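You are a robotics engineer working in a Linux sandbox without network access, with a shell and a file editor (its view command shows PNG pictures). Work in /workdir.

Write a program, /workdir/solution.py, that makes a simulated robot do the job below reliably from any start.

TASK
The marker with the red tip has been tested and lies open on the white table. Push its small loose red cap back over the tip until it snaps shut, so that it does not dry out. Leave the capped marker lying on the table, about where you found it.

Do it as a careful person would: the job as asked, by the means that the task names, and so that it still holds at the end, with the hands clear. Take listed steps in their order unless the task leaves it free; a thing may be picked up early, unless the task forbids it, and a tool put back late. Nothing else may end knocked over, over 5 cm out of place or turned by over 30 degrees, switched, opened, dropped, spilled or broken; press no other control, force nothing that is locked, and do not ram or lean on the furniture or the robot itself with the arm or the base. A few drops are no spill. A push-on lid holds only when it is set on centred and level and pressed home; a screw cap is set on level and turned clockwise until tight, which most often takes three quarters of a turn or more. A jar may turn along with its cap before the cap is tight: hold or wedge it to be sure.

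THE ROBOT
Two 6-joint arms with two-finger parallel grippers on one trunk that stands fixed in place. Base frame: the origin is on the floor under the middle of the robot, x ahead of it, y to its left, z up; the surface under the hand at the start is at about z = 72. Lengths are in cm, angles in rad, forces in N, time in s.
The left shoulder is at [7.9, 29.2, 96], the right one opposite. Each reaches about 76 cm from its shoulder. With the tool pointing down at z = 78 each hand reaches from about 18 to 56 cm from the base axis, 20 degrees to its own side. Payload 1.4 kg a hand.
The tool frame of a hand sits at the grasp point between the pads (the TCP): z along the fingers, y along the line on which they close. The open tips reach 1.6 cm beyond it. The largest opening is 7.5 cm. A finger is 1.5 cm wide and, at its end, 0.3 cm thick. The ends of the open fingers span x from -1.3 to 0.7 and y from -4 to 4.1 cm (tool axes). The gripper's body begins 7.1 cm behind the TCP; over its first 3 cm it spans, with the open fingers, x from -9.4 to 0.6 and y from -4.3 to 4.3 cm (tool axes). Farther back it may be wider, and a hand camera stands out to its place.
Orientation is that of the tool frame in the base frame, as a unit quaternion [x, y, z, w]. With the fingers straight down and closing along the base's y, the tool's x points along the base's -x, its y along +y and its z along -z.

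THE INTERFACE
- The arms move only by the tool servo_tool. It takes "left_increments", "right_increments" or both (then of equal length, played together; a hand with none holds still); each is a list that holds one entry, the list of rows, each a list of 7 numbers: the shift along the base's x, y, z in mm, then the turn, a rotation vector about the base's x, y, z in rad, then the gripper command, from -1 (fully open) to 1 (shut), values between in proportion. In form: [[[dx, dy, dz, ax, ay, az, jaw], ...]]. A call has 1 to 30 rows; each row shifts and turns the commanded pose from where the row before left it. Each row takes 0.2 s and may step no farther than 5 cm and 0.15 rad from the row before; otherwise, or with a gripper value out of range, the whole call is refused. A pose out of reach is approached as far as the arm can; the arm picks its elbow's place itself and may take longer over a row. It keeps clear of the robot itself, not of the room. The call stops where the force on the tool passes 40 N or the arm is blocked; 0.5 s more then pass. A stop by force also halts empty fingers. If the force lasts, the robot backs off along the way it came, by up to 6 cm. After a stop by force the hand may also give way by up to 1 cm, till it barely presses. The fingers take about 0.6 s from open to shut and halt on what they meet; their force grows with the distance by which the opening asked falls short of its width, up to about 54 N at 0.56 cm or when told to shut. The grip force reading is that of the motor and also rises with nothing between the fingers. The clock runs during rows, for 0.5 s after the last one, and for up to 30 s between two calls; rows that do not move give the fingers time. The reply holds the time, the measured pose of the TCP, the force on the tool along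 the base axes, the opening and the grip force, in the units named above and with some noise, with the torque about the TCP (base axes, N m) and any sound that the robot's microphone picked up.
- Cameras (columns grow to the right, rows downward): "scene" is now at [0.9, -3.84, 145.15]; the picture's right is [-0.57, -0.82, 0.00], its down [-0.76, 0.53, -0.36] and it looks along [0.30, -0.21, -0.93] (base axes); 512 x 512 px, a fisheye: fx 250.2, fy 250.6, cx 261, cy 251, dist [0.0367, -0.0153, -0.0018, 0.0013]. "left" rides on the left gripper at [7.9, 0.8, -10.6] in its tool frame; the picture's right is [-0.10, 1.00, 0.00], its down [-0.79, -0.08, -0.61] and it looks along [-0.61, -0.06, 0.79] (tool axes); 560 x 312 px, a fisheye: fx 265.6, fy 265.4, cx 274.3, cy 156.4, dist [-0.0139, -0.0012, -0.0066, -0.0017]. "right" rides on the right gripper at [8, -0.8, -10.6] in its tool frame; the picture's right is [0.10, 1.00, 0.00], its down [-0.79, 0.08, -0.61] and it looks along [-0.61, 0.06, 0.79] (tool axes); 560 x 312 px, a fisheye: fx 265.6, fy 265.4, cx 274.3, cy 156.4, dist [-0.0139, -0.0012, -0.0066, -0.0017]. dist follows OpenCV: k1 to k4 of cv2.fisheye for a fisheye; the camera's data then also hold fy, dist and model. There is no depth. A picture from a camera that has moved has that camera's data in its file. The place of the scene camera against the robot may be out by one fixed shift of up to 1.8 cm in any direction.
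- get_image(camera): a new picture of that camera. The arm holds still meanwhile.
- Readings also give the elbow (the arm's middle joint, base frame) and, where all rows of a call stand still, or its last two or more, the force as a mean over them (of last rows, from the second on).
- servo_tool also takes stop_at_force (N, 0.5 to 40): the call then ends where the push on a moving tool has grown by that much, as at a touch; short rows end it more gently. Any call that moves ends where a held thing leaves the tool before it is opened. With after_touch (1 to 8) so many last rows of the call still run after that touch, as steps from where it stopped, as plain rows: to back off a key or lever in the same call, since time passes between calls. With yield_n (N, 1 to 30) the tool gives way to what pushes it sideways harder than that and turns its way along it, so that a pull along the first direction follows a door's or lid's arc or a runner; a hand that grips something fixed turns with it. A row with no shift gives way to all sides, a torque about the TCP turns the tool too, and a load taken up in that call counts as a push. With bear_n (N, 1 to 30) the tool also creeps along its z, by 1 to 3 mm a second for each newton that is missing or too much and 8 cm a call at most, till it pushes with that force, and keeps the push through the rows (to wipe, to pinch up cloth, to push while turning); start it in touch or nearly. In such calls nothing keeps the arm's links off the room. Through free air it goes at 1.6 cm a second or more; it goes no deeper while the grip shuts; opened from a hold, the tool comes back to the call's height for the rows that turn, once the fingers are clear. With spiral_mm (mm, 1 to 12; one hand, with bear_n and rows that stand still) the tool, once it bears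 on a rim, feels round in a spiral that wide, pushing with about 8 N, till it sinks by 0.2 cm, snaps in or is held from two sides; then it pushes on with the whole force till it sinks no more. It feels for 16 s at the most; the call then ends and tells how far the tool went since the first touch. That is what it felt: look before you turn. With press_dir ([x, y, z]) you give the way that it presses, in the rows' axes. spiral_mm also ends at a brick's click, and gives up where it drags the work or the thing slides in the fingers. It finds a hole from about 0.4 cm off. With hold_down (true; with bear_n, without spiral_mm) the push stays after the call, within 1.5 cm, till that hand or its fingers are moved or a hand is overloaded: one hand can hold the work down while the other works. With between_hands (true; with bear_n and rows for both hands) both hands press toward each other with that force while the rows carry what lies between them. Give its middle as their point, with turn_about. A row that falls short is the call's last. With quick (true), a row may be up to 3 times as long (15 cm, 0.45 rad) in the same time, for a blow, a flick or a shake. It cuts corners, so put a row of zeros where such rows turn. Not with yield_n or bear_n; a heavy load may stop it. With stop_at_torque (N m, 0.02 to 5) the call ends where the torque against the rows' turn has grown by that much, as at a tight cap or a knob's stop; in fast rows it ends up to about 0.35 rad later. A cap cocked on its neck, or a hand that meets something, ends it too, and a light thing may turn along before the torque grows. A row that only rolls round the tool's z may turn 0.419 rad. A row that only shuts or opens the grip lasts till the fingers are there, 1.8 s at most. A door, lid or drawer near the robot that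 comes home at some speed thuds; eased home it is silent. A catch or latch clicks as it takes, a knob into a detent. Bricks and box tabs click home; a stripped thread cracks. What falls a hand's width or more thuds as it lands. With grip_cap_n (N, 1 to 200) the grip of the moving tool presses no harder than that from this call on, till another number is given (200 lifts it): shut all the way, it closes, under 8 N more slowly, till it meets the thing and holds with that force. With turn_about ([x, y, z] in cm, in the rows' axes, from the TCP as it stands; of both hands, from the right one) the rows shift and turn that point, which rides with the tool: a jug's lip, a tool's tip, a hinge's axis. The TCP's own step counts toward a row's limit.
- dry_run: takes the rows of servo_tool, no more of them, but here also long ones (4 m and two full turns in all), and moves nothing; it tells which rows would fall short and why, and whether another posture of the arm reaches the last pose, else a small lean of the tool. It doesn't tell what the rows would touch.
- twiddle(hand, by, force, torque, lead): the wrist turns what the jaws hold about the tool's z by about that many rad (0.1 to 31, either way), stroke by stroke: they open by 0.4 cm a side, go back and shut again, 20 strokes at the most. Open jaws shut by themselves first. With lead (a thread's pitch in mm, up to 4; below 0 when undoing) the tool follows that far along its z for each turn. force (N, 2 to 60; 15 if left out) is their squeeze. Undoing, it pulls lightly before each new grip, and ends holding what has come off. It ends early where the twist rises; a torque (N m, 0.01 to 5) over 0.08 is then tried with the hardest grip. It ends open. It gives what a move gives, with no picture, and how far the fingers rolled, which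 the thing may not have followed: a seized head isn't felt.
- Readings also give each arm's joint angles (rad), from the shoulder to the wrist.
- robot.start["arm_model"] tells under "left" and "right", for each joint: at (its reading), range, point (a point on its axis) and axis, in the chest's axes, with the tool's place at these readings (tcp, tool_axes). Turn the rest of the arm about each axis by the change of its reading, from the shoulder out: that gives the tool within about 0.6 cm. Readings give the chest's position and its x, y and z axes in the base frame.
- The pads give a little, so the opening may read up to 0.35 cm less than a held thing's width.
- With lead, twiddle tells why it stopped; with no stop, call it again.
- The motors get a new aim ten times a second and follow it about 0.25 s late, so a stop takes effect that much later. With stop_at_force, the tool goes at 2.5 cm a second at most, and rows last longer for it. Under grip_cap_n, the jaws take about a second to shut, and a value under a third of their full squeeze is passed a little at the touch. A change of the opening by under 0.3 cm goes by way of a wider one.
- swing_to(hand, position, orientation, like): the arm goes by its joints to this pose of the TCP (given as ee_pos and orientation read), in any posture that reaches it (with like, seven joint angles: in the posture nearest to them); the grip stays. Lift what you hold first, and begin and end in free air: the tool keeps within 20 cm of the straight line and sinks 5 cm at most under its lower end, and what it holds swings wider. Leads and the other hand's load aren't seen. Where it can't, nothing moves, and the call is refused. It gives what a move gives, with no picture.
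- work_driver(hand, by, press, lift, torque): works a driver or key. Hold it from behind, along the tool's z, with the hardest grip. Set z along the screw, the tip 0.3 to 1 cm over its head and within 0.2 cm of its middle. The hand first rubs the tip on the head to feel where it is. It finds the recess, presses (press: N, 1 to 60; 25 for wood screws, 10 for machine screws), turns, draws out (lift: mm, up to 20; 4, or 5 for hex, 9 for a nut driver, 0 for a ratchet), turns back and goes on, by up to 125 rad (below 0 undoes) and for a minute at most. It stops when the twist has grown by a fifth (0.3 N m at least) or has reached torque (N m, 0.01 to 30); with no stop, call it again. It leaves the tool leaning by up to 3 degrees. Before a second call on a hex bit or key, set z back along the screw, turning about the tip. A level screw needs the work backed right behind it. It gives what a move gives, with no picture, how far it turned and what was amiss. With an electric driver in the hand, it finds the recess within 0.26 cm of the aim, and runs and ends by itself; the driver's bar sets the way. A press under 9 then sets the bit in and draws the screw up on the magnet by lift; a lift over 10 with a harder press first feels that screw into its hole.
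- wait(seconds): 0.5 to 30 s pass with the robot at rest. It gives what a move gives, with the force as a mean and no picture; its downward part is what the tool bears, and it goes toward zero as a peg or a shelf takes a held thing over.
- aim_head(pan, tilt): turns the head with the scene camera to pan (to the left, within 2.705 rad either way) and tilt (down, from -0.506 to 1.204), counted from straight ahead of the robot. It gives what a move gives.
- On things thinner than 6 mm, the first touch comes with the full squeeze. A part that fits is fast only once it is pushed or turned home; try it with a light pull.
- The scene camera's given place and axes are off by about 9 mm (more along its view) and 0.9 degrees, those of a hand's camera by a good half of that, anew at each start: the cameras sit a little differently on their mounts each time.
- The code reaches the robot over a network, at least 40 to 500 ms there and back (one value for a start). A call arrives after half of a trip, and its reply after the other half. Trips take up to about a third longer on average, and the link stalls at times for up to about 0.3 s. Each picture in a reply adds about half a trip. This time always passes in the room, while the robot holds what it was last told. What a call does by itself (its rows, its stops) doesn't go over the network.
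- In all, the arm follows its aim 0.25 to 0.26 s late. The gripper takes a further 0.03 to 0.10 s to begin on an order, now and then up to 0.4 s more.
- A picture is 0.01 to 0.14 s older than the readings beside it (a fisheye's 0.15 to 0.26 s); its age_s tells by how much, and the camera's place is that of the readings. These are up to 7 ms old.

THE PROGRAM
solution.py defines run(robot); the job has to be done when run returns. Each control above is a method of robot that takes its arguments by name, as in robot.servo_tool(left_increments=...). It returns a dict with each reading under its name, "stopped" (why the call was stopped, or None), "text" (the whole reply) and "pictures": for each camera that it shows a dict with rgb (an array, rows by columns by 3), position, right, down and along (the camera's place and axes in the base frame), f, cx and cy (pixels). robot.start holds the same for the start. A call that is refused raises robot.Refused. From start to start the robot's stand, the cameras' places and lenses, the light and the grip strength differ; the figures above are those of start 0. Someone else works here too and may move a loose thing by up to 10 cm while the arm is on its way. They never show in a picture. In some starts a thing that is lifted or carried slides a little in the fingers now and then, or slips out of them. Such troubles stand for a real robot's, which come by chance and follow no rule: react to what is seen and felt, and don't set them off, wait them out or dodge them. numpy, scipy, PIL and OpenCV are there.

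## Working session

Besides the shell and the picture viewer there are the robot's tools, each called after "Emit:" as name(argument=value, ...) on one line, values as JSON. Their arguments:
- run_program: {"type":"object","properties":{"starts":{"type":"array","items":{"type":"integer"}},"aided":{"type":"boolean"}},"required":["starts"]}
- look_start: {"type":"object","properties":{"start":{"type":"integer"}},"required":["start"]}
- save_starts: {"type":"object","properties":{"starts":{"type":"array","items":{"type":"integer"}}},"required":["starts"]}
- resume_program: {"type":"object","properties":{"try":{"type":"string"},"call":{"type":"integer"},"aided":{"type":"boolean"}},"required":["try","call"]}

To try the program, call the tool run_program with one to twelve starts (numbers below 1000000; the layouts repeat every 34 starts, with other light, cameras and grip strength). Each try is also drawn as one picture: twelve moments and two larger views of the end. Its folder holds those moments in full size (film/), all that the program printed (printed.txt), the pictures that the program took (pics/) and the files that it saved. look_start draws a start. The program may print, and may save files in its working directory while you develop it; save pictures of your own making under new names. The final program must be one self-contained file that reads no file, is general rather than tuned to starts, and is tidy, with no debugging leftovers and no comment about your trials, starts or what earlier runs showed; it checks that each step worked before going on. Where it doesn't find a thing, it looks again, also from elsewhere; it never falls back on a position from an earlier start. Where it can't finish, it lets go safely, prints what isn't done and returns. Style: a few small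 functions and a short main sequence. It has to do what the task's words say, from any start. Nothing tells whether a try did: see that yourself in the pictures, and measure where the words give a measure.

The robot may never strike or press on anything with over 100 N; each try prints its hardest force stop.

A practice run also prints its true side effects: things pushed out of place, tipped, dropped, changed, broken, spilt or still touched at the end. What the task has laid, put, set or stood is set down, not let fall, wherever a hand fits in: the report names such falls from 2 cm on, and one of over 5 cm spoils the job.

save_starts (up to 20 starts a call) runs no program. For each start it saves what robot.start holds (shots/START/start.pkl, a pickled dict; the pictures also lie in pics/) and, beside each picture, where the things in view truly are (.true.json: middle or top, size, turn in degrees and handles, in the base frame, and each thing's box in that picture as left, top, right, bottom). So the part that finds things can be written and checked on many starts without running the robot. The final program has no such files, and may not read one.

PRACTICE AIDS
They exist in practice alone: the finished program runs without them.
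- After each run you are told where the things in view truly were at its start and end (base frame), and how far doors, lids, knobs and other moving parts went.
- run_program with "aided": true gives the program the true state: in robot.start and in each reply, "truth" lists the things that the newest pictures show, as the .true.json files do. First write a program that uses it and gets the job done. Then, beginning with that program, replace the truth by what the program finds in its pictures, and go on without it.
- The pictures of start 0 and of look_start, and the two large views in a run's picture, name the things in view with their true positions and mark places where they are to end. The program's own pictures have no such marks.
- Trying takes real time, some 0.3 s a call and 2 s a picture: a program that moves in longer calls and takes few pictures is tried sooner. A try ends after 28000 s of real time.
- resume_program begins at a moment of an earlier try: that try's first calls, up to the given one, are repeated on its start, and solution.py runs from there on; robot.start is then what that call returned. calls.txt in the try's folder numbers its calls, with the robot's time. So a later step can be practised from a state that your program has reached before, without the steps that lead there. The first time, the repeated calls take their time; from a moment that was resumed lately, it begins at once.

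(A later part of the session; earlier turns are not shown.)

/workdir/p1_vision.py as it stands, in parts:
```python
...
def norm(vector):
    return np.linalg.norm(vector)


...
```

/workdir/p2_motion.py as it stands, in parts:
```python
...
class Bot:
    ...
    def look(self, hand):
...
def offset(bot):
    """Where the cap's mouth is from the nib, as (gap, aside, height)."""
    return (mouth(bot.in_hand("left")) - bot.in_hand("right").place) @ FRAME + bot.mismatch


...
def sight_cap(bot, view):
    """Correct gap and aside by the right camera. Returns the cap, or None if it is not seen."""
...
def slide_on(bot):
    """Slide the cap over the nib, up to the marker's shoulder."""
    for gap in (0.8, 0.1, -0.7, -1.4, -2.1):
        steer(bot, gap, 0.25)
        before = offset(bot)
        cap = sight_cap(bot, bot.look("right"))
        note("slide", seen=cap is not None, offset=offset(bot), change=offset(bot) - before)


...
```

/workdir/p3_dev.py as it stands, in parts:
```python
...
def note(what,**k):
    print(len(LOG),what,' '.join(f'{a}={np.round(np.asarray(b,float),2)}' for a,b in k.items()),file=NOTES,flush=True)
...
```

Emit:
run_program(starts=[18,21,22,23,24,25,26,27,28,29,30,31], aided=true)

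```text
start 18: the program ran to its end; ended at 111 s after 99 calls; force stops 0; side effects: none; picture: runs/014_start18/film.png
truly, at the start (base frame, cm): marker middle [36.4, -15.0, 72.8], turned -90.0 degrees; marker cap middle [43.0, -1.0, 73.7], turned -90.0 degrees; ruler middle [43.8, 19.0, 72.1], turned -88.0 degrees; refill pot cap middle [45.5, -32.5, 77.2], turned -2.0 degrees; ink refill pot middle [45.5, -32.5, 74.8], turned -2.0 degrees; refill pot cap middle [46.0, -40.5, 77.2], turned -16.0 degrees; ink refill pot middle [46.0, -40.5, 74.8], turned -16.0 degrees; refill pot cap middle [45.0, -48.5, 77.2], turned -32.0 degrees; ink refill pot middle [45.0, -48.5, 74.8], turned -32.0 degrees; paper strip middle [68.1, 17.6, 72.4], its own corners [[53.2, 22.2, 72.0], [53.3, 12.9, 73.8], [83.0, 13.2, 73.3], [82.9, 22.6, 72.0]], 100% lying open
truly, at the end (base frame, cm): marker middle [36.4, -15.8, 72.8], turned -90.0 degrees; marker cap middle [30.8, -15.7, 72.9], turned 89.0 degrees; refill pot cap middle [45.5, -32.5, 77.2], turned -2.0 degrees; ruler middle [43.8, 19.0, 72.1], turned -88.0 degrees; ink refill pot middle [45.5, -32.5, 74.8], turned -2.0 degrees; refill pot cap middle [46.0, -40.5, 77.2], turned -16.0 degrees; ink refill pot middle [46.0, -40.5, 74.8], turned -16.0 degrees; refill pot cap middle [45.0, -48.5, 77.2], turned -32.0 degrees; ink refill pot middle [45.0, -48.5, 74.8], turned -32.0 degrees; marker cap middle [42.8, 46.8, 73.2], turned 178.0 degrees; marker cap middle [49.1, 46.8, 73.2], turned 2.0 degrees; paper strip middle [68.1, 17.6, 72.4], its own corners [[53.2, 22.2, 72.0], [53.3, 12.9, 73.8], [83.0, 13.2, 73.3], [82.9, 22.6, 72.0]], 100% lying open; marker middle [45.8, 51.7, 73.1], turned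 -2.0 degrees; marker middle [42.8, 52.3, 73.1], turned 178.0 degrees; tray of untested markers middle [47.5, 52.0, 72.7], turned -90.0 degrees; marker middle [49.1, 52.3, 73.1], turned 2.0 degrees
The marker is capped and lies where it was found.

start 21: the program ran to its end; ended at 96 s after 85 calls; force stops 0; side effects: none; picture: runs/014_start21/film.png
truly, at the start (base frame, cm): marker middle [36.4, -10.0, 72.8], turned -90.0 degrees; marker cap middle [43.0, 4.0, 73.7], turned -90.0 degrees; ruler middle [43.8, 24.0, 72.1], turned -88.0 degrees; refill pot cap middle [45.5, -27.5, 77.2], turned -2.0 degrees; ink refill pot middle [45.5, -27.5, 74.8], turned -2.0 degrees; refill pot cap middle [46.0, -35.5, 77.2], turned -16.0 degrees; ink refill pot middle [46.0, -35.5, 74.8], turned -16.0 degrees; refill pot cap middle [45.0, -43.5, 77.2], turned -32.0 degrees; ink refill pot middle [45.0, -43.5, 74.8], turned -32.0 degrees; paper strip middle [68.1, 22.6, 72.4], its own corners [[53.2, 27.2, 72.0], [53.3, 17.9, 73.8], [83.0, 18.2, 73.3], [82.9, 27.6, 72.0]], 100% lying open; marker cap middle [42.8, 51.8, 73.2], turned 178.0 degrees; marker cap middle [49.1, 51.8, 73.2], turned 2.0 degrees
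truly, at the end (base frame, cm): marker middle [36.4, -10.2, 72.8], turned -89.0 degrees; marker cap middle [30.8, -10.3, 72.9], turned 90.0 degrees; refill pot cap middle [45.5, -27.5, 77.2], turned -2.0 degrees; ink refill pot middle [45.5, -27.5, 74.8], turned -2.0 degrees; ruler middle [43.8, 24.0, 72.1], turned -88.0 degrees; refill pot cap middle [46.0, -35.5, 77.2], turned -16.0 degrees; ink refill pot middle [46.0, -35.5, 74.8], turned -16.0 degrees; refill pot cap middle [45.0, -43.5, 77.2], turned -32.0 degrees; ink refill pot middle [45.0, -43.5, 74.8], turned -32.0 degrees; paper strip middle [68.1, 22.6, 72.4], its own corners [[53.2, 27.2, 72.0], [53.3, 17.9, 73.8], [83.0, 18.2, 73.3], [82.9, 27.6, 72.0]], 100% lying open; marker cap middle [49.1, 51.8, 73.2], turned 2.0 degrees; marker middle [45.8, 56.7, 73.1], turned -2.0 degrees
The marker is capped and lies where it was found.

start 22: the program ran to its end; ended at 116 s after 97 calls; force stops 0; side effects: none; picture: runs/014_start22/film.png
truly, at the start (base frame, cm): marker middle [36.4, -15.0, 72.8], turned -90.0 degrees; refill pot cap middle [45.5, -32.5, 77.2], turned -2.0 degrees; ink refill pot middle [45.5, -32.5, 74.8], turned -2.0 degrees; refill pot cap middle [46.0, -40.5, 77.2], turned -16.0 degrees; ink refill pot middle [46.0, -40.5, 74.8], turned -16.0 degrees; marker cap middle [43.0, -1.0, 73.7], turned -90.0 degrees; refill pot cap middle [45.0, -48.5, 77.2], turned -32.0 degrees; ink refill pot middle [45.0, -48.5, 74.8], turned -32.0 degrees; ruler middle [43.8, 19.0, 72.1], turned -88.0 degrees
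truly, at the end (base frame, cm): marker middle [36.3, -15.0, 72.8], turned -91.0 degrees; marker cap middle [30.8, -14.9, 72.9], turned 88.0 degrees; refill pot cap middle [45.5, -32.5, 77.2], turned -2.0 degrees; ruler middle [43.8, 19.0, 72.1], turned -88.0 degrees; ink refill pot middle [45.5, -32.5, 74.8], turned -2.0 degrees; refill pot cap middle [46.0, -40.5, 77.2], turned -16.0 degrees; ink refill pot middle [46.0, -40.5, 74.8], turned -16.0 degrees; refill pot cap middle [45.0, -48.5, 77.2], turned -32.0 degrees; ink refill pot middle [45.0, -48.5, 74.8], turned -32.0 degrees; marker cap middle [42.8, 46.8, 73.2], turned 178.0 degrees; marker cap middle [49.1, 46.8, 73.2], turned 2.0 degrees; paper strip middle [68.1, 17.6, 72.4], its own corners [[53.2, 22.2, 72.0], [53.3, 12.9, 73.8], [83.0, 13.2, 73.3], [82.9, 22.6, 72.0]], 100% lying open; marker middle [45.8, 51.7, 73.1], turned -2.0 degrees; marker middle [42.8, 52.3, 73.1], turned 178.0 degrees; tray of untested markers middle [47.5, 52.0, 72.7], turned -90.0 degrees; marker middle [49.1, 52.3, 73.1], turned 2.0 degrees
The marker is capped and lies where it was found.

start 23: the program ran to its end; ended at 135 s after 115 calls; force stops 0; side effects: none; picture: runs/014_start23/film.png
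truly, at the start (base frame, cm): marker middle [41.4, -10.0, 72.8], turned -90.0 degrees; refill pot cap middle [50.5, -27.5, 77.2], turned -2.0 degrees; ink refill pot middle [50.5, -27.5, 74.8], turned -2.0 degrees; refill pot cap middle [51.0, -35.5, 77.2], turned -16.0 degrees; marker cap middle [48.0, 4.0, 73.7], turned -90.0 degrees; ink refill pot middle [51.0, -35.5, 74.8], turned -16.0 degrees; refill pot cap middle [50.0, -43.5, 77.2], turned -32.0 degrees; ink refill pot middle [50.0, -43.5, 74.8], turned -32.0 degrees; ruler middle [48.8, 24.0, 72.1], turned -88.0 degrees
truly, at the end (base frame, cm): marker middle [41.2, -9.9, 72.8], turned -90.0 degrees; marker cap middle [35.7, -9.9, 72.9], turned 89.0 degrees; refill pot cap middle [50.5, -27.5, 77.2], turned -2.0 degrees; ink refill pot middle [50.5, -27.5, 74.8], turned -2.0 degrees; ruler middle [48.8, 24.0, 72.1], turned -88.0 degrees; refill pot cap middle [51.0, -35.5, 77.2], turned -16.0 degrees; ink refill pot middle [51.0, -35.5, 74.8], turned -16.0 degrees; refill pot cap middle [50.0, -43.5, 77.2], turned -32.0 degrees; ink refill pot middle [50.0, -43.5, 74.8], turned -32.0 degrees; marker cap middle [47.8, 51.8, 73.2], turned 178.0 degrees; paper strip middle [73.1, 22.6, 72.4], its own corners [[58.2, 27.2, 72.0], [58.3, 17.9, 73.8], [88.0, 18.2, 73.3], [87.9, 27.6, 72.0]], 100% lying open
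The marker is capped and lies where it was found.

start 24: the program ran to its end; ended at 132 s after 101 calls; force stops 0; side effects: none; picture: runs/014_start24/film.png
truly, at the start (base frame, cm): marker middle [31.4, -10.0, 72.8], turned -90.0 degrees; refill pot cap middle [40.5, -27.5, 77.2], turned -2.0 degrees; ink refill pot middle [40.5, -27.5, 74.8], turned -2.0 degrees; refill pot cap middle [41.0, -35.5, 77.2], turned -16.0 degrees; ink refill pot middle [41.0, -35.5, 74.8], turned -16.0 degrees; refill pot cap middle [40.0, -43.5, 77.2], turned -32.0 degrees; marker cap middle [38.0, 4.0, 73.7], turned -90.0 degrees; ink refill pot middle [40.0, -43.5, 74.8], turned -32.0 degrees; ruler middle [38.8, 24.0, 72.1], turned -88.0 degrees
truly, at the end (base frame, cm): marker middle [31.7, -10.2, 72.8], turned -91.0 degrees; marker cap middle [26.2, -10.0, 72.9], turned 88.0 degrees; ruler middle [38.8, 24.0, 72.1], turned -88.0 degrees; refill pot cap middle [40.5, -27.5, 77.2], turned -2.0 degrees; ink refill pot middle [40.5, -27.5, 74.8], turned -2.0 degrees; refill pot cap middle [41.0, -35.5, 77.2], turned -16.0 degrees; ink refill pot middle [41.0, -35.5, 74.8], turned -16.0 degrees; refill pot cap middle [40.0, -43.5, 77.2], turned -32.0 degrees; ink refill pot middle [40.0, -43.5, 74.8], turned -32.0 degrees; paper strip middle [63.1, 22.6, 72.4], its own corners [[48.2, 27.2, 72.0], [48.3, 17.9, 73.8], [78.0, 18.2, 73.3], [77.9, 27.6, 72.0]], 100% lying open; marker cap middle [37.8, 51.8, 73.2], turned 178.0 degrees; marker cap middle [44.1, 51.8, 73.2], turned 2.0 degrees; marker middle [40.8, 56.7, 73.1], turned -2.0 degrees
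The marker is capped and lies where it was found.

start 25: the program ran to its end; ended at 118 s after 99 calls; force stops 0; side effects: none; picture: runs/014_start25/film.png
truly, at the start (base frame, cm): marker middle [36.4, -10.0, 72.8], turned -90.0 degrees; refill pot cap middle [45.5, -27.5, 77.2], turned -2.0 degrees; ink refill pot middle [45.5, -27.5, 74.8], turned -2.0 degrees; refill pot cap middle [46.0, -35.5, 77.2], turned -16.0 degrees; ink refill pot middle [46.0, -35.5, 74.8], turned -16.0 degrees; refill pot cap middle [45.0, -43.5, 77.2], turned -32.0 degrees; marker cap middle [43.0, 4.0, 73.7], turned -90.0 degrees; ink refill pot middle [45.0, -43.5, 74.8], turned -32.0 degrees; ruler middle [43.8, 24.0, 72.1], turned -88.0 degrees
truly, at the end (base frame, cm): marker middle [36.5, -10.7, 72.8], turned -92.0 degrees; marker cap middle [30.9, -10.5, 72.9], turned 88.0 degrees; refill pot cap middle [45.5, -27.5, 77.2], turned -2.0 degrees; ink refill pot middle [45.5, -27.5, 74.8], turned -2.0 degrees; ruler middle [43.8, 24.0, 72.1], turned -88.0 degrees; refill pot cap middle [46.0, -35.5, 77.2], turned -16.0 degrees; ink refill pot middle [46.0, -35.5, 74.8], turned -16.0 degrees; refill pot cap middle [45.0, -43.5, 77.2], turned -32.0 degrees; ink refill pot middle [45.0, -43.5, 74.8], turned -32.0 degrees; paper strip middle [68.1, 22.6, 72.4], its own corners [[53.2, 27.2, 72.0], [53.3, 17.9, 73.8], [83.0, 18.2, 73.3], [82.9, 27.6, 72.0]], 100% lying open; marker cap middle [49.1, 51.8, 73.2], turned 2.0 degrees
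The marker is capped and lies where it was found.

start 26: the program ran to its end; ended at 128 s after 101 calls; force stops 0; side effects: none; picture: runs/014_start26/film.png
truly, at the start (base frame, cm): marker middle [36.4, -15.0, 72.8], turned -90.0 degrees; marker cap middle [43.0, -1.0, 73.7], turned -90.0 degrees; refill pot cap middle [45.5, -32.5, 77.2], turned -2.0 degrees; ruler middle [43.8, 19.0, 72.1], turned -88.0 degrees; ink refill pot middle [45.5, -32.5, 74.8], turned -2.0 degrees; refill pot cap middle [46.0, -40.5, 77.2], turned -16.0 degrees; ink refill pot middle [46.0, -40.5, 74.8], turned -16.0 degrees; refill pot cap middle [45.0, -48.5, 77.2], turned -32.0 degrees; ink refill pot middle [45.0, -48.5, 74.8], turned -32.0 degrees
truly, at the end (base frame, cm): marker middle [36.3, -15.1, 72.8], turned -90.0 degrees; marker cap middle [30.8, -15.1, 72.9], turned 89.0 degrees; refill pot cap middle [45.5, -32.5, 77.2], turned -2.0 degrees; ruler middle [43.8, 19.0, 72.1], turned -88.0 degrees; ink refill pot middle [45.5, -32.5, 74.8], turned -2.0 degrees; refill pot cap middle [46.0, -40.5, 77.2], turned -16.0 degrees; ink refill pot middle [46.0, -40.5, 74.8], turned -16.0 degrees; refill pot cap middle [45.0, -48.5, 77.2], turned -32.0 degrees; ink refill pot middle [45.0, -48.5, 74.8], turned -32.0 degrees; marker cap middle [42.8, 46.8, 73.2], turned 178.0 degrees; marker cap middle [49.1, 46.8, 73.2], turned 2.0 degrees; paper strip middle [68.1, 17.6, 72.4], its own corners [[53.2, 22.2, 72.0], [53.3, 12.9, 73.8], [83.0, 13.2, 73.3], [82.9, 22.6, 72.0]], 100% lying open; marker middle [45.8, 51.7, 73.1], turned -2.0 degrees; marker middle [42.8, 52.3, 73.1], turned 178.0 degrees; tray of untested markers middle [47.5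, 52.0, 72.7], turned -90.0 degrees; marker middle [49.1, 52.3, 73.1], turned 2.0 degrees
The marker is capped and lies where it was found.

start 27: the program ran to its end; ended at 122 s after 100 calls; force stops 0; side effects: none; picture: runs/014_start27/film.png
truly, at the start (base frame, cm): marker middle [41.4, -10.0, 72.8], turned -90.0 degrees; marker cap middle [48.0, 4.0, 73.7], turned -90.0 degrees; ruler middle [48.8, 24.0, 72.1], turned -88.0 degrees; refill pot cap middle [50.5, -27.5, 77.2], turned -2.0 degrees; ink refill pot middle [50.5, -27.5, 74.8], turned -2.0 degrees; refill pot cap middle [51.0, -35.5, 77.2], turned -16.0 degrees; ink refill pot middle [51.0, -35.5, 74.8], turned -16.0 degrees; refill pot cap middle [50.0, -43.5, 77.2], turned -32.0 degrees; ink refill pot middle [50.0, -43.5, 74.8], turned -32.0 degrees
truly, at the end (base frame, cm): marker middle [41.5, -9.9, 72.8], turned -90.0 degrees; marker cap middle [35.9, -9.9, 72.9], turned 89.0 degrees; refill pot cap middle [50.5, -27.5, 77.2], turned -2.0 degrees; ink refill pot middle [50.5, -27.5, 74.8], turned -2.0 degrees; ruler middle [48.8, 24.0, 72.1], turned -88.0 degrees; refill pot cap middle [51.0, -35.5, 77.2], turned -16.0 degrees; ink refill pot middle [51.0, -35.5, 74.8], turned -16.0 degrees; refill pot cap middle [50.0, -43.5, 77.2], turned -32.0 degrees; ink refill pot middle [50.0, -43.5, 74.8], turned -32.0 degrees; marker cap middle [47.8, 51.8, 73.2], turned 178.0 degrees; marker cap middle [54.1, 51.8, 73.2], turned 2.0 degrees; paper strip middle [73.1, 22.6, 72.4], its own corners [[58.2, 27.2, 72.0], [58.3, 17.9, 73.8], [88.0, 18.2, 73.3], [87.9, 27.6, 72.0]], 100% lying open
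The marker is capped and lies where it was found.

start 28: the program ran to its end; ended at 101 s after 84 calls; force stops 0; side effects: none; picture: runs/014_start28/film.png
truly, at the start (base frame, cm): marker middle [36.4, -10.0, 72.8], turned -90.0 degrees; refill pot cap middle [45.5, -27.5, 77.2], turned -2.0 degrees; ink refill pot middle [45.5, -27.5, 74.8], turned -2.0 degrees; refill pot cap middle [46.0, -35.5, 77.2], turned -16.0 degrees; marker cap middle [43.0, 4.0, 73.7], turned -90.0 degrees; ink refill pot middle [46.0, -35.5, 74.8], turned -16.0 degrees; ruler middle [43.8, 24.0, 72.1], turned -88.0 degrees; refill pot cap middle [45.0, -43.5, 77.2], turned -32.0 degrees; ink refill pot middle [45.0, -43.5, 74.8], turned -32.0 degrees; paper strip middle [68.1, 22.6, 72.4], its own corners [[53.2, 27.2, 72.0], [53.3, 17.9, 73.8], [83.0, 18.2, 73.3], [82.9, 27.6, 72.0]], 100% lying open; marker cap middle [42.8, 51.8, 73.2], turned 178.0 degrees; marker cap middle [49.1, 51.8, 73.2], turned 2.0 degrees
truly, at the end (base frame, cm): marker middle [36.3, -10.2, 72.8], turned -90.0 degrees; marker cap middle [30.8, -10.1, 72.9], turned 89.0 degrees; refill pot cap middle [45.5, -27.5, 77.2], turned -2.0 degrees; ink refill pot middle [45.5, -27.5, 74.8], turned -2.0 degrees; ruler middle [43.8, 24.0, 72.1], turned -88.0 degrees; refill pot cap middle [46.0, -35.5, 77.2], turned -16.0 degrees; ink refill pot middle [46.0, -35.5, 74.8], turned -16.0 degrees; refill pot cap middle [45.0, -43.5, 77.2], turned -32.0 degrees; ink refill pot middle [45.0, -43.5, 74.8], turned -32.0 degrees; paper strip middle [68.1, 22.6, 72.4], its own corners [[53.2, 27.2, 72.0], [53.3, 17.9, 73.8], [83.0, 18.2, 73.3], [82.9, 27.6, 72.0]], 100% lying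 open; marker cap middle [42.8, 51.8, 73.2], turned 178.0 degrees; marker cap middle [49.1, 51.8, 73.2], turned 2.0 degrees; marker middle [45.8, 56.7, 73.1], turned -2.0 degrees
The marker is capped and lies where it was found.

start 29: the program ran to its end; ended at 116 s after 103 calls; force stops 0; side effects: none; picture: runs/014_start29/film.png
truly, at the start (base frame, cm): marker middle [36.4, -15.0, 72.8], turned -90.0 degrees; refill pot cap middle [45.5, -32.5, 77.2], turned -2.0 degrees; ink refill pot middle [45.5, -32.5, 74.8], turned -2.0 degrees; refill pot cap middle [46.0, -40.5, 77.2], turned -16.0 degrees; ink refill pot middle [46.0, -40.5, 74.8], turned -16.0 degrees; marker cap middle [43.0, -1.0, 73.7], turned -90.0 degrees; refill pot cap middle [45.0, -48.5, 77.2], turned -32.0 degrees; ruler middle [43.8, 19.0, 72.1], turned -88.0 degrees; ink refill pot middle [45.0, -48.5, 74.8], turned -32.0 degrees
truly, at the end (base frame, cm): marker middle [36.4, -14.9, 72.8], turned -91.0 degrees; marker cap middle [30.8, -14.8, 72.9], turned 89.0 degrees; refill pot cap middle [45.5, -32.5, 77.2], turned -2.0 degrees; ruler middle [43.8, 19.0, 72.1], turned -88.0 degrees; ink refill pot middle [45.5, -32.5, 74.8], turned -2.0 degrees; refill pot cap middle [46.0, -40.5, 77.2], turned -16.0 degrees; ink refill pot middle [46.0, -40.5, 74.8], turned -16.0 degrees; refill pot cap middle [45.0, -48.5, 77.2], turned -32.0 degrees; ink refill pot middle [45.0, -48.5, 74.8], turned -32.0 degrees; marker cap middle [42.8, 46.8, 73.2], turned 178.0 degrees; marker cap middle [49.1, 46.8, 73.2], turned 2.0 degrees; paper strip middle [68.1, 17.6, 72.4], its own corners [[53.2, 22.2, 72.0], [53.3, 12.9, 73.8], [83.0, 13.2, 73.3], [82.9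, 22.6, 72.0]], 100% lying open; marker middle [45.8, 51.7, 73.1], turned -2.0 degrees; marker middle [42.8, 52.3, 73.1], turned 178.0 degrees; tray of untested markers middle [47.5, 52.0, 72.7], turned -90.0 degrees; marker middle [49.1, 52.3, 73.1], turned 2.0 degrees
The marker is capped and lies where it was found.

start 30: the program ran to its end; ended at 128 s after 99 calls; force stops 0; side effects: none; picture: runs/014_start30/film.png
truly, at the start (base frame, cm): marker middle [41.4, -10.0, 72.8], turned -90.0 degrees; marker cap middle [48.0, 4.0, 73.7], turned -90.0 degrees; ruler middle [48.8, 24.0, 72.1], turned -88.0 degrees; refill pot cap middle [50.5, -27.5, 77.2], turned -2.0 degrees; ink refill pot middle [50.5, -27.5, 74.8], turned -2.0 degrees; refill pot cap middle [51.0, -35.5, 77.2], turned -16.0 degrees; ink refill pot middle [51.0, -35.5, 74.8], turned -16.0 degrees; refill pot cap middle [50.0, -43.5, 77.2], turned -32.0 degrees; paper strip middle [73.1, 22.6, 72.4], its own corners [[58.2, 27.2, 72.0], [58.3, 17.9, 73.8], [88.0, 18.2, 73.3], [87.9, 27.6, 72.0]], 100% lying open; ink refill pot middle [50.0, -43.5, 74.8], turned -32.0 degrees; marker cap middle [47.8, 51.8, 73.2], turned 178.0 degrees
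truly, at the end (base frame, cm): marker middle [41.3, -9.8, 72.8], turned -89.0 degrees; marker cap middle [35.8, -9.9, 72.9], turned 90.0 degrees; refill pot cap middle [50.5, -27.5, 77.2], turned -2.0 degrees; ink refill pot middle [50.5, -27.5, 74.8], turned -2.0 degrees; ruler middle [48.8, 24.0, 72.1], turned -88.0 degrees; refill pot cap middle [51.0, -35.5, 77.2], turned -16.0 degrees; ink refill pot middle [51.0, -35.5, 74.8], turned -16.0 degrees; refill pot cap middle [50.0, -43.5, 77.2], turned -32.0 degrees; ink refill pot middle [50.0, -43.5, 74.8], turned -32.0 degrees; marker cap middle [47.8, 51.8, 73.2], turned 178.0 degrees; paper strip middle [73.1, 22.6, 72.4], its own corners [[58.2, 27.2, 72.0], [58.3, 17.9, 73.8], [88.0, 18.2, 73.3], [87.9, 27.6, 72.0]], 100% lying open; marker cap middle [54.1, 51.8, 73.2], turned 2.0 degrees
The marker is capped and lies where it was found.

start 31: the program ran to its end; ended at 111 s after 100 calls; force stops 0; side effects: none; picture: runs/014_start31/film.png
truly, at the start (base frame, cm): marker middle [41.4, -10.0, 72.8], turned -90.0 degrees; marker cap middle [48.0, 4.0, 73.7], turned -90.0 degrees; refill pot cap middle [50.5, -27.5, 77.2], turned -2.0 degrees; ink refill pot middle [50.5, -27.5, 74.8], turned -2.0 degrees; refill pot cap middle [51.0, -35.5, 77.2], turned -16.0 degrees; ruler middle [48.8, 24.0, 72.1], turned -88.0 degrees; ink refill pot middle [51.0, -35.5, 74.8], turned -16.0 degrees; refill pot cap middle [50.0, -43.5, 77.2], turned -32.0 degrees; ink refill pot middle [50.0, -43.5, 74.8], turned -32.0 degrees
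truly, at the end (base frame, cm): marker middle [41.5, -11.0, 72.8], turned -91.0 degrees; marker cap middle [36.0, -10.9, 72.9], turned 88.0 degrees; refill pot cap middle [50.5, -27.5, 77.2], turned -2.0 degrees; ink refill pot middle [50.5, -27.5, 74.8], turned -2.0 degrees; ruler middle [48.8, 24.0, 72.1], turned -88.0 degrees; refill pot cap middle [51.0, -35.5, 77.2], turned -16.0 degrees; ink refill pot middle [51.0, -35.5, 74.8], turned -16.0 degrees; refill pot cap middle [50.0, -43.5, 77.2], turned -32.0 degrees; ink refill pot middle [50.0, -43.5, 74.8], turned -32.0 degrees; marker cap middle [47.8, 51.8, 73.2], turned 178.0 degrees; marker cap middle [54.1, 51.8, 73.2], turned 2.0 degrees; paper strip middle [73.1, 22.6, 72.4], its own corners [[58.2, 27.2, 72.0], [58.3, 17.9, 73.8], [88.0, 18.2, 73.3], [87.9, 27.6, 72.0]], 100% lying open
The marker is capped and lies where it was found.
```

```bash
cd /workdir && cat > st.py <<'E'
import sys,glob,re,numpy as np
for d in sorted(glob.glob('runs/'+sys.argv[1]),key=lambda s:(s[:9],int(s.split('start')[1]))):
    try: t=open(d+'/notes.txt').read()
    except FileNotFoundError: continue
    V=lambda s:np.array(s.split(),float)
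    st=np.array([V(m) for m in re.findall(r'steer e=\[(.*?)\]',t)]).reshape(-1,3)
    crit=st[(st[:,0]<0)&(st[:,0]>-0.8)]
    other=[l[:150] for l in t.split('\n') if l and not re.match(r'\d+ (  pic|steer|line|slide|pushed|check|unseen|rock)',l) and 'snap' not in l]
    print(d[5:],'cycles',len(re.findall(r' line | unseen',t)),'over',re.findall(r'over=(\S+)',t),'rock',len(re.findall(' rock',t)),'unseen',t.count('seen=0'),'entry',np.hypot(*crit[:,1:].T).max().round(2) if len(crit) else None,'chk',re.findall(r'check off=(.*)',t),*other)
E
python st.py '014*'; cat > build.sh <<'E'
#!/bin/bash
cd /workdir
if [ "$1" = dev ]; then cat p1_vision.py p2_motion.py p3_dev.py $2 > solution.py; else cat p1_vision.py p2_motion.py | grep -v '^ *note(\|# dev$' > solution.py; fi
python -c "import ast;ast.parse(open('solution.py').read())"
E
chmod +x build.sh; python - <<'E'
s=open('/workdir/p2_motion.py').read()
s=s.replace('''        before = offset(bot)
        cap = sight_cap(bot, bot.look("right"))
        note("slide", seen=cap is not None, offset=offset(bot), change=offset(bot) - before)''','''        before = offset(bot)  # dev
        sight_cap(bot, bot.look("right"))
        note("slide", seen=norm(offset(bot) - before) > 0, offset=offset(bot), change=offset(bot) - before)''')
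open('/workdir/p2_motion.py','w').write(s)
E
./build.sh; wc solution.py; cp solution.py clean_v1.py
```

```text
014_start18 cycles 2 over ['1.45'] rock 0 unseen 0 entry 0.13 chk ['[-0.17 -0.08  0.04] turn=0.47']
014_start21 cycles 1 over ['1.62'] rock 0 unseen 0 entry 0.26 chk ['[-0.4  -0.3  -0.09] turn=1.15']
014_start22 cycles 2 over ['1.51'] rock 0 unseen 0 entry 0.26 chk ['[-0.31 -0.04  0.01] turn=0.71']
014_start23 cycles 3 over ['1.61'] rock 0 unseen 0 entry 0.25 chk ['[-0.26 -0.12  0.  ] turn=0.22']
014_start24 cycles 2 over ['1.66'] rock 0 unseen 0 entry 0.12 chk ['[-0.34  0.   -0.03] turn=1.2']
014_start25 cycles 2 over ['1.5'] rock 0 unseen 0 entry 0.17 chk ['[-0.14 -0.41 -0.08] turn=0.94']
014_start26 cycles 2 over ['1.45'] rock 0 unseen 0 entry 0.15 chk ['[-0.13  0.19 -0.03] turn=0.05']
014_start27 cycles 2 over ['1.16'] rock 0 unseen 0 entry 0.14 chk ['[-0.3   0.   -0.05] turn=0.94']
014_start28 cycles 1 over ['1.46'] rock 0 unseen 0 entry 0.1 chk ['[ 0.08 -0.33  0.08] turn=0.85']
014_start29 cycles 2 over ['1.46'] rock 0 unseen 0 entry 0.2 chk ['[-0.14 -0.02 -0.07] turn=1.05']
014_start30 cycles 2 over ['1.24'] rock 0 unseen 0 entry 0.09 chk ['[-0.61  0.08 -0.07] turn=0.57']
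014_start31 cycles 2 over ['1.26'] rock 0 unseen 0 entry 0.1 chk ['[-0.19 -0.66  0.05] turn=0.85']
  629  3332 27201 solution.py
```

Emit:
run_program(starts=[101,202,303,404,505,606,707,808,909,1010])

```text
start 101: the program ran to its end; ended at 152 s after 120 calls; force stops 0; side effects: none; picture: runs/015_start101/film.png
truly, at the start (base frame, cm): marker middle [41.4, -10.0, 72.8], turned -90.0 degrees; refill pot cap middle [50.5, -27.5, 77.2], turned -2.0 degrees; ink refill pot middle [50.5, -27.5, 74.8], turned -2.0 degrees; refill pot cap middle [51.0, -35.5, 77.2], turned -16.0 degrees; ink refill pot middle [51.0, -35.5, 74.8], turned -16.0 degrees; marker cap middle [48.0, 4.0, 73.7], turned -90.0 degrees; refill pot cap middle [50.0, -43.5, 77.2], turned -32.0 degrees; ruler middle [48.8, 24.0, 72.1], turned -88.0 degrees; ink refill pot middle [50.0, -43.5, 74.8], turned -32.0 degrees
truly, at the end (base frame, cm): marker middle [41.3, -9.8, 72.8], turned -91.0 degrees; marker cap middle [35.8, -9.7, 72.9], turned 88.0 degrees; refill pot cap middle [50.5, -27.5, 77.2], turned -2.0 degrees; ink refill pot middle [50.5, -27.5, 74.8], turned -2.0 degrees; ruler middle [48.8, 24.0, 72.1], turned -88.0 degrees; refill pot cap middle [51.0, -35.5, 77.2], turned -16.0 degrees; ink refill pot middle [51.0, -35.5, 74.8], turned -16.0 degrees; refill pot cap middle [50.0, -43.5, 77.2], turned -32.0 degrees; ink refill pot middle [50.0, -43.5, 74.8], turned -32.0 degrees; marker cap middle [47.8, 51.8, 73.2], turned 178.0 degrees; paper strip middle [73.1, 22.6, 72.4], its own corners [[58.2, 27.2, 72.0], [58.3, 17.9, 73.8], [88.0, 18.2, 73.3], [87.9, 27.6, 72.0]], 100% lying open
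Setback: the right hand does not get over its thing.
The marker is capped and lies where it was found.

start 202: the program ran to its end; ended at 117 s after 111 calls; force stops 0; side effects: none; picture: runs/015_start202/film.png
truly, at the start (base frame, cm): marker middle [41.4, -10.0, 72.8], turned -90.0 degrees; marker cap middle [48.0, 4.0, 73.7], turned -90.0 degrees; refill pot cap middle [50.5, -27.5, 77.2], turned -2.0 degrees; ink refill pot middle [50.5, -27.5, 74.8], turned -2.0 degrees; ruler middle [48.8, 24.0, 72.1], turned -88.0 degrees; refill pot cap middle [51.0, -35.5, 77.2], turned -16.0 degrees; ink refill pot middle [51.0, -35.5, 74.8], turned -16.0 degrees; refill pot cap middle [50.0, -43.5, 77.2], turned -32.0 degrees; ink refill pot middle [50.0, -43.5, 74.8], turned -32.0 degrees
truly, at the end (base frame, cm): marker middle [41.3, -10.1, 72.8], turned -90.0 degrees; marker cap middle [35.8, -10.1, 72.9], turned 89.0 degrees; refill pot cap middle [50.5, -27.5, 77.2], turned -2.0 degrees; ink refill pot middle [50.5, -27.5, 74.8], turned -2.0 degrees; ruler middle [48.8, 24.0, 72.1], turned -88.0 degrees; refill pot cap middle [51.0, -35.5, 77.2], turned -16.0 degrees; ink refill pot middle [51.0, -35.5, 74.8], turned -16.0 degrees; refill pot cap middle [50.0, -43.5, 77.2], turned -32.0 degrees; ink refill pot middle [50.0, -43.5, 74.8], turned -32.0 degrees; marker cap middle [47.8, 51.8, 73.2], turned 178.0 degrees; paper strip middle [73.1, 22.6, 72.4], its own corners [[58.2, 27.2, 72.0], [58.3, 17.9, 73.8], [88.0, 18.2, 73.3], [87.9, 27.6, 72.0]], 100% lying open
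The marker is capped and lies where it was found.

start 303: the program ran to its end; ended at 111 s after 100 calls; force stops 0; side effects: none; picture: runs/015_start303/film.png
truly, at the start (base frame, cm): marker middle [41.4, -10.0, 72.8], turned -90.0 degrees; marker cap middle [48.0, 4.0, 73.7], turned -90.0 degrees; ruler middle [48.8, 24.0, 72.1], turned -88.0 degrees; refill pot cap middle [50.5, -27.5, 77.2], turned -2.0 degrees; ink refill pot middle [50.5, -27.5, 74.8], turned -2.0 degrees; refill pot cap middle [51.0, -35.5, 77.2], turned -16.0 degrees; ink refill pot middle [51.0, -35.5, 74.8], turned -16.0 degrees; refill pot cap middle [50.0, -43.5, 77.2], turned -32.0 degrees; ink refill pot middle [50.0, -43.5, 74.8], turned -32.0 degrees
truly, at the end (base frame, cm): marker middle [41.4, -10.8, 72.8], turned -90.0 degrees; marker cap middle [35.8, -10.8, 72.9], turned 89.0 degrees; refill pot cap middle [50.5, -27.5, 77.2], turned -2.0 degrees; ink refill pot middle [50.5, -27.5, 74.8], turned -2.0 degrees; ruler middle [48.8, 24.0, 72.1], turned -88.0 degrees; refill pot cap middle [51.0, -35.5, 77.2], turned -16.0 degrees; ink refill pot middle [51.0, -35.5, 74.8], turned -16.0 degrees; refill pot cap middle [50.0, -43.5, 77.2], turned -32.0 degrees; ink refill pot middle [50.0, -43.5, 74.8], turned -32.0 degrees; marker cap middle [47.8, 51.8, 73.2], turned 178.0 degrees; marker cap middle [54.1, 51.8, 73.2], turned 2.0 degrees; paper strip middle [73.1, 22.6, 72.4], its own corners [[58.2, 27.2, 72.0], [58.3, 17.9, 73.8], [88.0, 18.2, 73.3], [87.9, 27.6, 72.0]], 100% lying open
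The marker is capped and lies where it was found.

start 404: the program ran to its end; ended at 151 s after 100 calls; force stops 0; side effects: none; picture: runs/015_start404/film.png
truly, at the start (base frame, cm): marker middle [41.4, -10.0, 72.8], turned -90.0 degrees; refill pot cap middle [50.5, -27.5, 77.2], turned -2.0 degrees; ink refill pot middle [50.5, -27.5, 74.8], turned -2.0 degrees; marker cap middle [48.0, 4.0, 73.7], turned -90.0 degrees; refill pot cap middle [51.0, -35.5, 77.2], turned -16.0 degrees; ink refill pot middle [51.0, -35.5, 74.8], turned -16.0 degrees; refill pot cap middle [50.0, -43.5, 77.2], turned -32.0 degrees; ink refill pot middle [50.0, -43.5, 74.8], turned -32.0 degrees; ruler middle [48.8, 24.0, 72.1], turned -88.0 degrees
truly, at the end (base frame, cm): marker middle [41.2, -9.9, 72.8], turned -90.0 degrees; marker cap middle [35.7, -9.9, 72.9], turned 90.0 degrees; refill pot cap middle [50.5, -27.5, 77.2], turned -2.0 degrees; ink refill pot middle [50.5, -27.5, 74.8], turned -2.0 degrees; ruler middle [48.8, 24.0, 72.1], turned -88.0 degrees; refill pot cap middle [51.0, -35.5, 77.2], turned -16.0 degrees; ink refill pot middle [51.0, -35.5, 74.8], turned -16.0 degrees; refill pot cap middle [50.0, -43.5, 77.2], turned -32.0 degrees; ink refill pot middle [50.0, -43.5, 74.8], turned -32.0 degrees; marker cap middle [47.8, 51.8, 73.2], turned 178.0 degrees; paper strip middle [73.1, 22.6, 72.4], its own corners [[58.2, 27.2, 72.0], [58.3, 17.9, 73.8], [88.0, 18.2, 73.3], [87.9, 27.6, 72.0]], 100% lying open; marker cap middle [54.1, 51.8, 73.2], turned 2.0 degrees
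The marker is capped and lies where it was found.

start 505: the program ran to its end; ended at 118 s after 100 calls; force stops 0; side effects: none; picture: runs/015_start505/film.png
truly, at the start (base frame, cm): marker middle [36.4, -15.0, 72.8], turned -90.0 degrees; refill pot cap middle [45.5, -32.5, 77.2], turned -2.0 degrees; ink refill pot middle [45.5, -32.5, 74.8], turned -2.0 degrees; refill pot cap middle [46.0, -40.5, 77.2], turned -16.0 degrees; marker cap middle [43.0, -1.0, 73.7], turned -90.0 degrees; ink refill pot middle [46.0, -40.5, 74.8], turned -16.0 degrees; refill pot cap middle [45.0, -48.5, 77.2], turned -32.0 degrees; ruler middle [43.8, 19.0, 72.1], turned -88.0 degrees; ink refill pot middle [45.0, -48.5, 74.8], turned -32.0 degrees
truly, at the end (base frame, cm): marker middle [36.4, -14.7, 72.8], turned -90.0 degrees; marker cap middle [30.8, -14.7, 72.9], turned 89.0 degrees; refill pot cap middle [45.5, -32.5, 77.2], turned -2.0 degrees; ruler middle [43.8, 19.0, 72.1], turned -88.0 degrees; ink refill pot middle [45.5, -32.5, 74.8], turned -2.0 degrees; refill pot cap middle [46.0, -40.5, 77.2], turned -16.0 degrees; ink refill pot middle [46.0, -40.5, 74.8], turned -16.0 degrees; refill pot cap middle [45.0, -48.5, 77.2], turned -32.0 degrees; ink refill pot middle [45.0, -48.5, 74.8], turned -32.0 degrees; marker cap middle [42.8, 46.8, 73.2], turned 178.0 degrees; marker cap middle [49.1, 46.8, 73.2], turned 2.0 degrees; paper strip middle [68.1, 17.6, 72.4], its own corners [[53.2, 22.2, 72.0], [53.3, 12.9, 73.8], [83.0, 13.2, 73.3], [82.9, 22.6, 72.0]], 100% lying open; marker middle [45.8, 51.7, 73.1], turned -2.0 degrees; marker middle [42.8, 52.3, 73.1], turned 178.0 degrees; tray of untested markers middle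 [47.5, 52.0, 72.7], turned -90.0 degrees; marker middle [49.1, 52.3, 73.1], turned 2.0 degrees
The marker is capped and lies where it was found.

start 606: the program ran to its end; ended at 112 s after 86 calls; force stops 0; side effects: none; picture: runs/015_start606/film.png
truly, at the start (base frame, cm): marker middle [36.4, -10.0, 72.8], turned -90.0 degrees; refill pot cap middle [45.5, -27.5, 77.2], turned -2.0 degrees; ink refill pot middle [45.5, -27.5, 74.8], turned -2.0 degrees; refill pot cap middle [46.0, -35.5, 77.2], turned -16.0 degrees; marker cap middle [43.0, 4.0, 73.7], turned -90.0 degrees; ink refill pot middle [46.0, -35.5, 74.8], turned -16.0 degrees; ruler middle [43.8, 24.0, 72.1], turned -88.0 degrees; refill pot cap middle [45.0, -43.5, 77.2], turned -32.0 degrees; ink refill pot middle [45.0, -43.5, 74.8], turned -32.0 degrees
truly, at the end (base frame, cm): marker middle [36.4, -10.2, 72.8], turned -91.0 degrees; marker cap middle [30.9, -10.2, 72.9], turned 89.0 degrees; refill pot cap middle [45.5, -27.5, 77.2], turned -2.0 degrees; ink refill pot middle [45.5, -27.5, 74.8], turned -2.0 degrees; ruler middle [43.8, 24.0, 72.1], turned -88.0 degrees; refill pot cap middle [46.0, -35.5, 77.2], turned -16.0 degrees; ink refill pot middle [46.0, -35.5, 74.8], turned -16.0 degrees; refill pot cap middle [45.0, -43.5, 77.2], turned -32.0 degrees; ink refill pot middle [45.0, -43.5, 74.8], turned -32.0 degrees; paper strip middle [68.1, 22.6, 72.4], its own corners [[53.2, 27.2, 72.0], [53.3, 17.9, 73.8], [83.0, 18.2, 73.3], [82.9, 27.6, 72.0]], 100% lying open; marker cap middle [42.8, 51.8, 73.2], turned 178.0 degrees; marker cap middle [49.1, 51.8, 73.2], turned 2.0 degrees; marker middle [45.8, 56.7, 73.1], turned -2.0 degrees
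The marker is capped and lies where it was found.

start 707: the program ran to its end; ended at 106 s after 98 calls; force stops 0; side effects: none; picture: runs/015_start707/film.png
truly, at the start (base frame, cm): marker middle [41.4, -10.0, 72.8], turned -90.0 degrees; marker cap middle [48.0, 4.0, 73.7], turned -90.0 degrees; ruler middle [48.8, 24.0, 72.1], turned -88.0 degrees; refill pot cap middle [50.5, -27.5, 77.2], turned -2.0 degrees; ink refill pot middle [50.5, -27.5, 74.8], turned -2.0 degrees; refill pot cap middle [51.0, -35.5, 77.2], turned -16.0 degrees; ink refill pot middle [51.0, -35.5, 74.8], turned -16.0 degrees; paper strip middle [73.1, 22.6, 72.4], its own corners [[58.2, 27.2, 72.0], [58.3, 17.9, 73.8], [88.0, 18.2, 73.3], [87.9, 27.6, 72.0]], 100% lying open; refill pot cap middle [50.0, -43.5, 77.2], turned -32.0 degrees; ink refill pot middle [50.0, -43.5, 74.8], turned -32.0 degrees; marker cap middle [47.8, 51.8, 73.2], turned 178.0 degrees
truly, at the end (base frame, cm): marker middle [41.5, -9.9, 72.8], turned -91.0 degrees; marker cap middle [36.0, -9.9, 72.9], turned 89.0 degrees; refill pot cap middle [50.5, -27.5, 77.2], turned -2.0 degrees; ink refill pot middle [50.5, -27.5, 74.8], turned -2.0 degrees; ruler middle [48.8, 24.0, 72.1], turned -88.0 degrees; refill pot cap middle [51.0, -35.5, 77.2], turned -16.0 degrees; ink refill pot middle [51.0, -35.5, 74.8], turned -16.0 degrees; refill pot cap middle [50.0, -43.5, 77.2], turned -32.0 degrees; ink refill pot middle [50.0, -43.5, 74.8], turned -32.0 degrees; marker cap middle [54.1, 51.8, 73.2], turned 2.0 degrees; paper strip middle [73.1, 22.6, 72.4], its own corners [[58.2, 27.2, 72.0], [58.3, 17.9, 73.8], [88.0, 18.2, 73.3], [87.9, 27.6, 72.0]], 100% lying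 open
The marker is capped and lies where it was found.

start 808: the program ran to its end; ended at 124 s after 101 calls; force stops 0; side effects: none; picture: runs/015_start808/film.png
truly, at the start (base frame, cm): marker middle [36.4, -15.0, 72.8], turned -90.0 degrees; refill pot cap middle [45.5, -32.5, 77.2], turned -2.0 degrees; ink refill pot middle [45.5, -32.5, 74.8], turned -2.0 degrees; refill pot cap middle [46.0, -40.5, 77.2], turned -16.0 degrees; ink refill pot middle [46.0, -40.5, 74.8], turned -16.0 degrees; marker cap middle [43.0, -1.0, 73.7], turned -90.0 degrees; refill pot cap middle [45.0, -48.5, 77.2], turned -32.0 degrees; ink refill pot middle [45.0, -48.5, 74.8], turned -32.0 degrees; ruler middle [43.8, 19.0, 72.1], turned -88.0 degrees
truly, at the end (base frame, cm): marker middle [36.2, -14.9, 72.8], turned -89.0 degrees; marker cap middle [30.7, -15.0, 72.9], turned 90.0 degrees; refill pot cap middle [45.5, -32.5, 77.2], turned -2.0 degrees; ruler middle [43.8, 19.0, 72.1], turned -88.0 degrees; ink refill pot middle [45.5, -32.5, 74.8], turned -2.0 degrees; refill pot cap middle [46.0, -40.5, 77.2], turned -16.0 degrees; ink refill pot middle [46.0, -40.5, 74.8], turned -16.0 degrees; refill pot cap middle [45.0, -48.5, 77.2], turned -32.0 degrees; ink refill pot middle [45.0, -48.5, 74.8], turned -32.0 degrees; marker cap middle [42.8, 46.8, 73.2], turned 178.0 degrees; marker cap middle [49.1, 46.8, 73.2], turned 2.0 degrees; paper strip middle [68.1, 17.6, 72.4], its own corners [[53.2, 22.2, 72.0], [53.3, 12.9, 73.8], [83.0, 13.2, 73.3], [82.9, 22.6, 72.0]], 100% lying open; marker middle [45.8, 51.7, 73.1], turned -2.0 degrees; marker middle [42.8, 52.3, 73.1], turned 178.0 degrees; tray of untested markers middle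 [47.5, 52.0, 72.7], turned -90.0 degrees; marker middle [49.1, 52.3, 73.1], turned 2.0 degrees
The marker is capped and lies where it was found.

start 909: the program ran to its end; ended at 129 s after 99 calls; force stops 0; side effects: none; picture: runs/015_start909/film.png
truly, at the start (base frame, cm): marker middle [36.4, -10.0, 72.8], turned -90.0 degrees; refill pot cap middle [45.5, -27.5, 77.2], turned -2.0 degrees; ink refill pot middle [45.5, -27.5, 74.8], turned -2.0 degrees; marker cap middle [43.0, 4.0, 73.7], turned -90.0 degrees; ruler middle [43.8, 24.0, 72.1], turned -88.0 degrees; refill pot cap middle [46.0, -35.5, 77.2], turned -16.0 degrees; ink refill pot middle [46.0, -35.5, 74.8], turned -16.0 degrees; refill pot cap middle [45.0, -43.5, 77.2], turned -32.0 degrees; ink refill pot middle [45.0, -43.5, 74.8], turned -32.0 degrees; paper strip middle [68.1, 22.6, 72.4], its own corners [[53.2, 27.2, 72.0], [53.3, 17.9, 73.8], [83.0, 18.2, 73.3], [82.9, 27.6, 72.0]], 100% lying open; marker cap middle [42.8, 51.8, 73.2], turned 178.0 degrees; marker cap middle [49.1, 51.8, 73.2], turned 2.0 degrees
truly, at the end (base frame, cm): marker middle [36.3, -10.6, 72.8], turned -90.0 degrees; marker cap middle [30.8, -10.7, 72.9], turned 90.0 degrees; refill pot cap middle [45.5, -27.5, 77.2], turned -2.0 degrees; ink refill pot middle [45.5, -27.5, 74.8], turned -2.0 degrees; ruler middle [43.8, 24.0, 72.1], turned -88.0 degrees; refill pot cap middle [46.0, -35.5, 77.2], turned -16.0 degrees; ink refill pot middle [46.0, -35.5, 74.8], turned -16.0 degrees; refill pot cap middle [45.0, -43.5, 77.2], turned -32.0 degrees; ink refill pot middle [45.0, -43.5, 74.8], turned -32.0 degrees; paper strip middle [68.1, 22.6, 72.4], its own corners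 [[53.2, 27.2, 72.0], [53.3, 17.9, 73.8], [83.0, 18.2, 73.3], [82.9, 27.6, 72.0]], 100% lying open; marker cap middle [42.8, 51.8, 73.2], turned 178.0 degrees; marker cap middle [49.1, 51.8, 73.2], turned 2.0 degrees
The marker is capped and lies where it was found.

start 1010: the program ran to its end; ended at 181 s after 146 calls; force stops 0; side effects: none; picture: runs/015_start1010/film.png
truly, at the start (base frame, cm): marker middle [31.4, -10.0, 72.8], turned -90.0 degrees; marker cap middle [38.0, 4.0, 73.7], turned -90.0 degrees; refill pot cap middle [40.5, -27.5, 77.2], turned -2.0 degrees; ruler middle [38.8, 24.0, 72.1], turned -88.0 degrees; ink refill pot middle [40.5, -27.5, 74.8], turned -2.0 degrees; refill pot cap middle [41.0, -35.5, 77.2], turned -16.0 degrees; ink refill pot middle [41.0, -35.5, 74.8], turned -16.0 degrees; refill pot cap middle [40.0, -43.5, 77.2], turned -32.0 degrees; ink refill pot middle [40.0, -43.5, 74.8], turned -32.0 degrees; paper strip middle [63.1, 22.6, 72.4], its own corners [[48.2, 27.2, 72.0], [48.3, 17.9, 73.8], [78.0, 18.2, 73.3], [77.9, 27.6, 72.0]], 100% lying open
truly, at the end (base frame, cm): marker middle [31.4, -10.8, 72.8], turned -91.0 degrees; marker cap middle [25.8, -10.6, 72.9], turned 88.0 degrees; refill pot cap middle [40.5, -27.5, 77.2], turned -2.0 degrees; ruler middle [38.8, 24.0, 72.1], turned -88.0 degrees; ink refill pot middle [40.5, -27.5, 74.8], turned -2.0 degrees; refill pot cap middle [41.0, -35.5, 77.2], turned -16.0 degrees; ink refill pot middle [41.0, -35.5, 74.8], turned -16.0 degrees; refill pot cap middle [40.0, -43.5, 77.2], turned -32.0 degrees; ink refill pot middle [40.0, -43.5, 74.8], turned -32.0 degrees; paper strip middle [63.1, 22.6, 72.4], its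 own corners [[48.2, 27.2, 72.0], [48.3, 17.9, 73.8], [78.0, 18.2, 73.3], [77.9, 27.6, 72.0]], 100% lying open; marker cap middle [37.8, 51.8, 73.2], turned 178.0 degrees; marker cap middle [44.1, 51.8, 73.2], turned 2.0 degrees; marker middle [40.8, 56.7, 73.1], turned -2.0 degrees
Setback: the nib is not seen in the right hand.
The marker is capped and lies where it was found.
```

```bash
cd /workdir && ls runs/015_start101/pics | head -40 | tr '\n' ' '; echo; ls runs/015_start1010/pics | grep png | tr '\n' ' '; echo; sed -n 1,60p runs/015_start1010/calls.txt | cut -c1-110; cat runs/015_start101/pics/005*.json | head -c 700
```

```text
000_left.json 000_left.png 000_right.json 000_right.png 000_scene.json 000_scene.png 003_left.json 003_left.png 006_left.json 006_left.png 009_left.json 009_left.png 019_right.json 019_right.png 021_right.json 021_right.png 024_right.json 024_right.png 026_right.json 026_right.png 030_right.json 030_right.png 034_right.json 034_right.png 036_right.json 036_right.png 039_right.json 039_right.png 041_right.json 041_right.png 045_right.json 045_right.png 047_right.json 047_right.png 051_right.json 051_right.png 057_right.json 057_right.png 058_left.json 058_left.png 
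000_left.png 000_right.png 000_scene.png 003_left.png 006_left.png 009_left.png 018_right.png 020_right.png 024_right.png 031_right.png 032_left.png 039_left.png 044_left.png 053_left.png 056_right.png 072_right.png 074_right.png 078_right.png 085_right.png 086_left.png 093_left.png 098_left.png 106_left.png 110_right.png 116_left.png 122_left.png 127_right.png 133_right.png 137_right.png 143_right.png 147_right.png 150_right.png 173_right.png 
1 2.4 s servo_tool
2 4.5 s servo_tool
3 4.7 s get_image
4 7.4 s servo_tool
5 7.6 s get_image
6 9.1 s servo_tool
7 10.2 s servo_tool
8 10.3 s get_image
9 12.5 s servo_tool
10 13.6 s servo_tool
11 15.4 s servo_tool
12 17.1 s servo_tool
13 19.4 s servo_tool
14 21.3 s servo_tool
15 21.4 s get_image
16 23.2 s servo_tool
17 23.4 s get_image
18 24.8 s servo_tool
19 25.9 s servo_tool
20 26.1 s get_image
21 27.9 s servo_tool
22 28.9 s servo_tool
23 30.6 s servo_tool
24 32.3 s servo_tool
25 34.0 s servo_tool
26 34.1 s get_image
27 34.4 s get_image
28 37.6 s servo_tool
29 38.7 s servo_tool
30 41.5 s servo_tool
31 42.6 s servo_tool
32 42.8 s get_image
33 44.2 s servo_tool
34 45.3 s servo_tool
35 46.3 s servo_tool
36 47.4 s servo_tool
37 47.6 s get_image
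38 48.8 s servo_tool
39 49.9 s servo_tool
40 50.9 s servo_tool
41 52.0 s servo_tool
42 53.1 s servo_tool
43 54.2 s servo_tool
44 54.4 s get_image
45 55.5 s servo_tool
46 56.6 s servo_tool
47 56.8 s get_image
48 60.4 s servo_tool
49 63.3 s servo_tool
50 66.5 s servo_tool
51 67.6 s servo_tool
52 69.3 s servo_tool
53 70.4 s servo_tool
54 72.1 s servo_tool
55 73.7 s servo_tool
56 76.2 s servo_tool
57 77.3 s servo_tool
58 78.8 s servo_tool
59 79.0 s get_image
60 81.0 s servo_toolcat: 'runs/015_start101/pics/005*.json': No such file or directory
```

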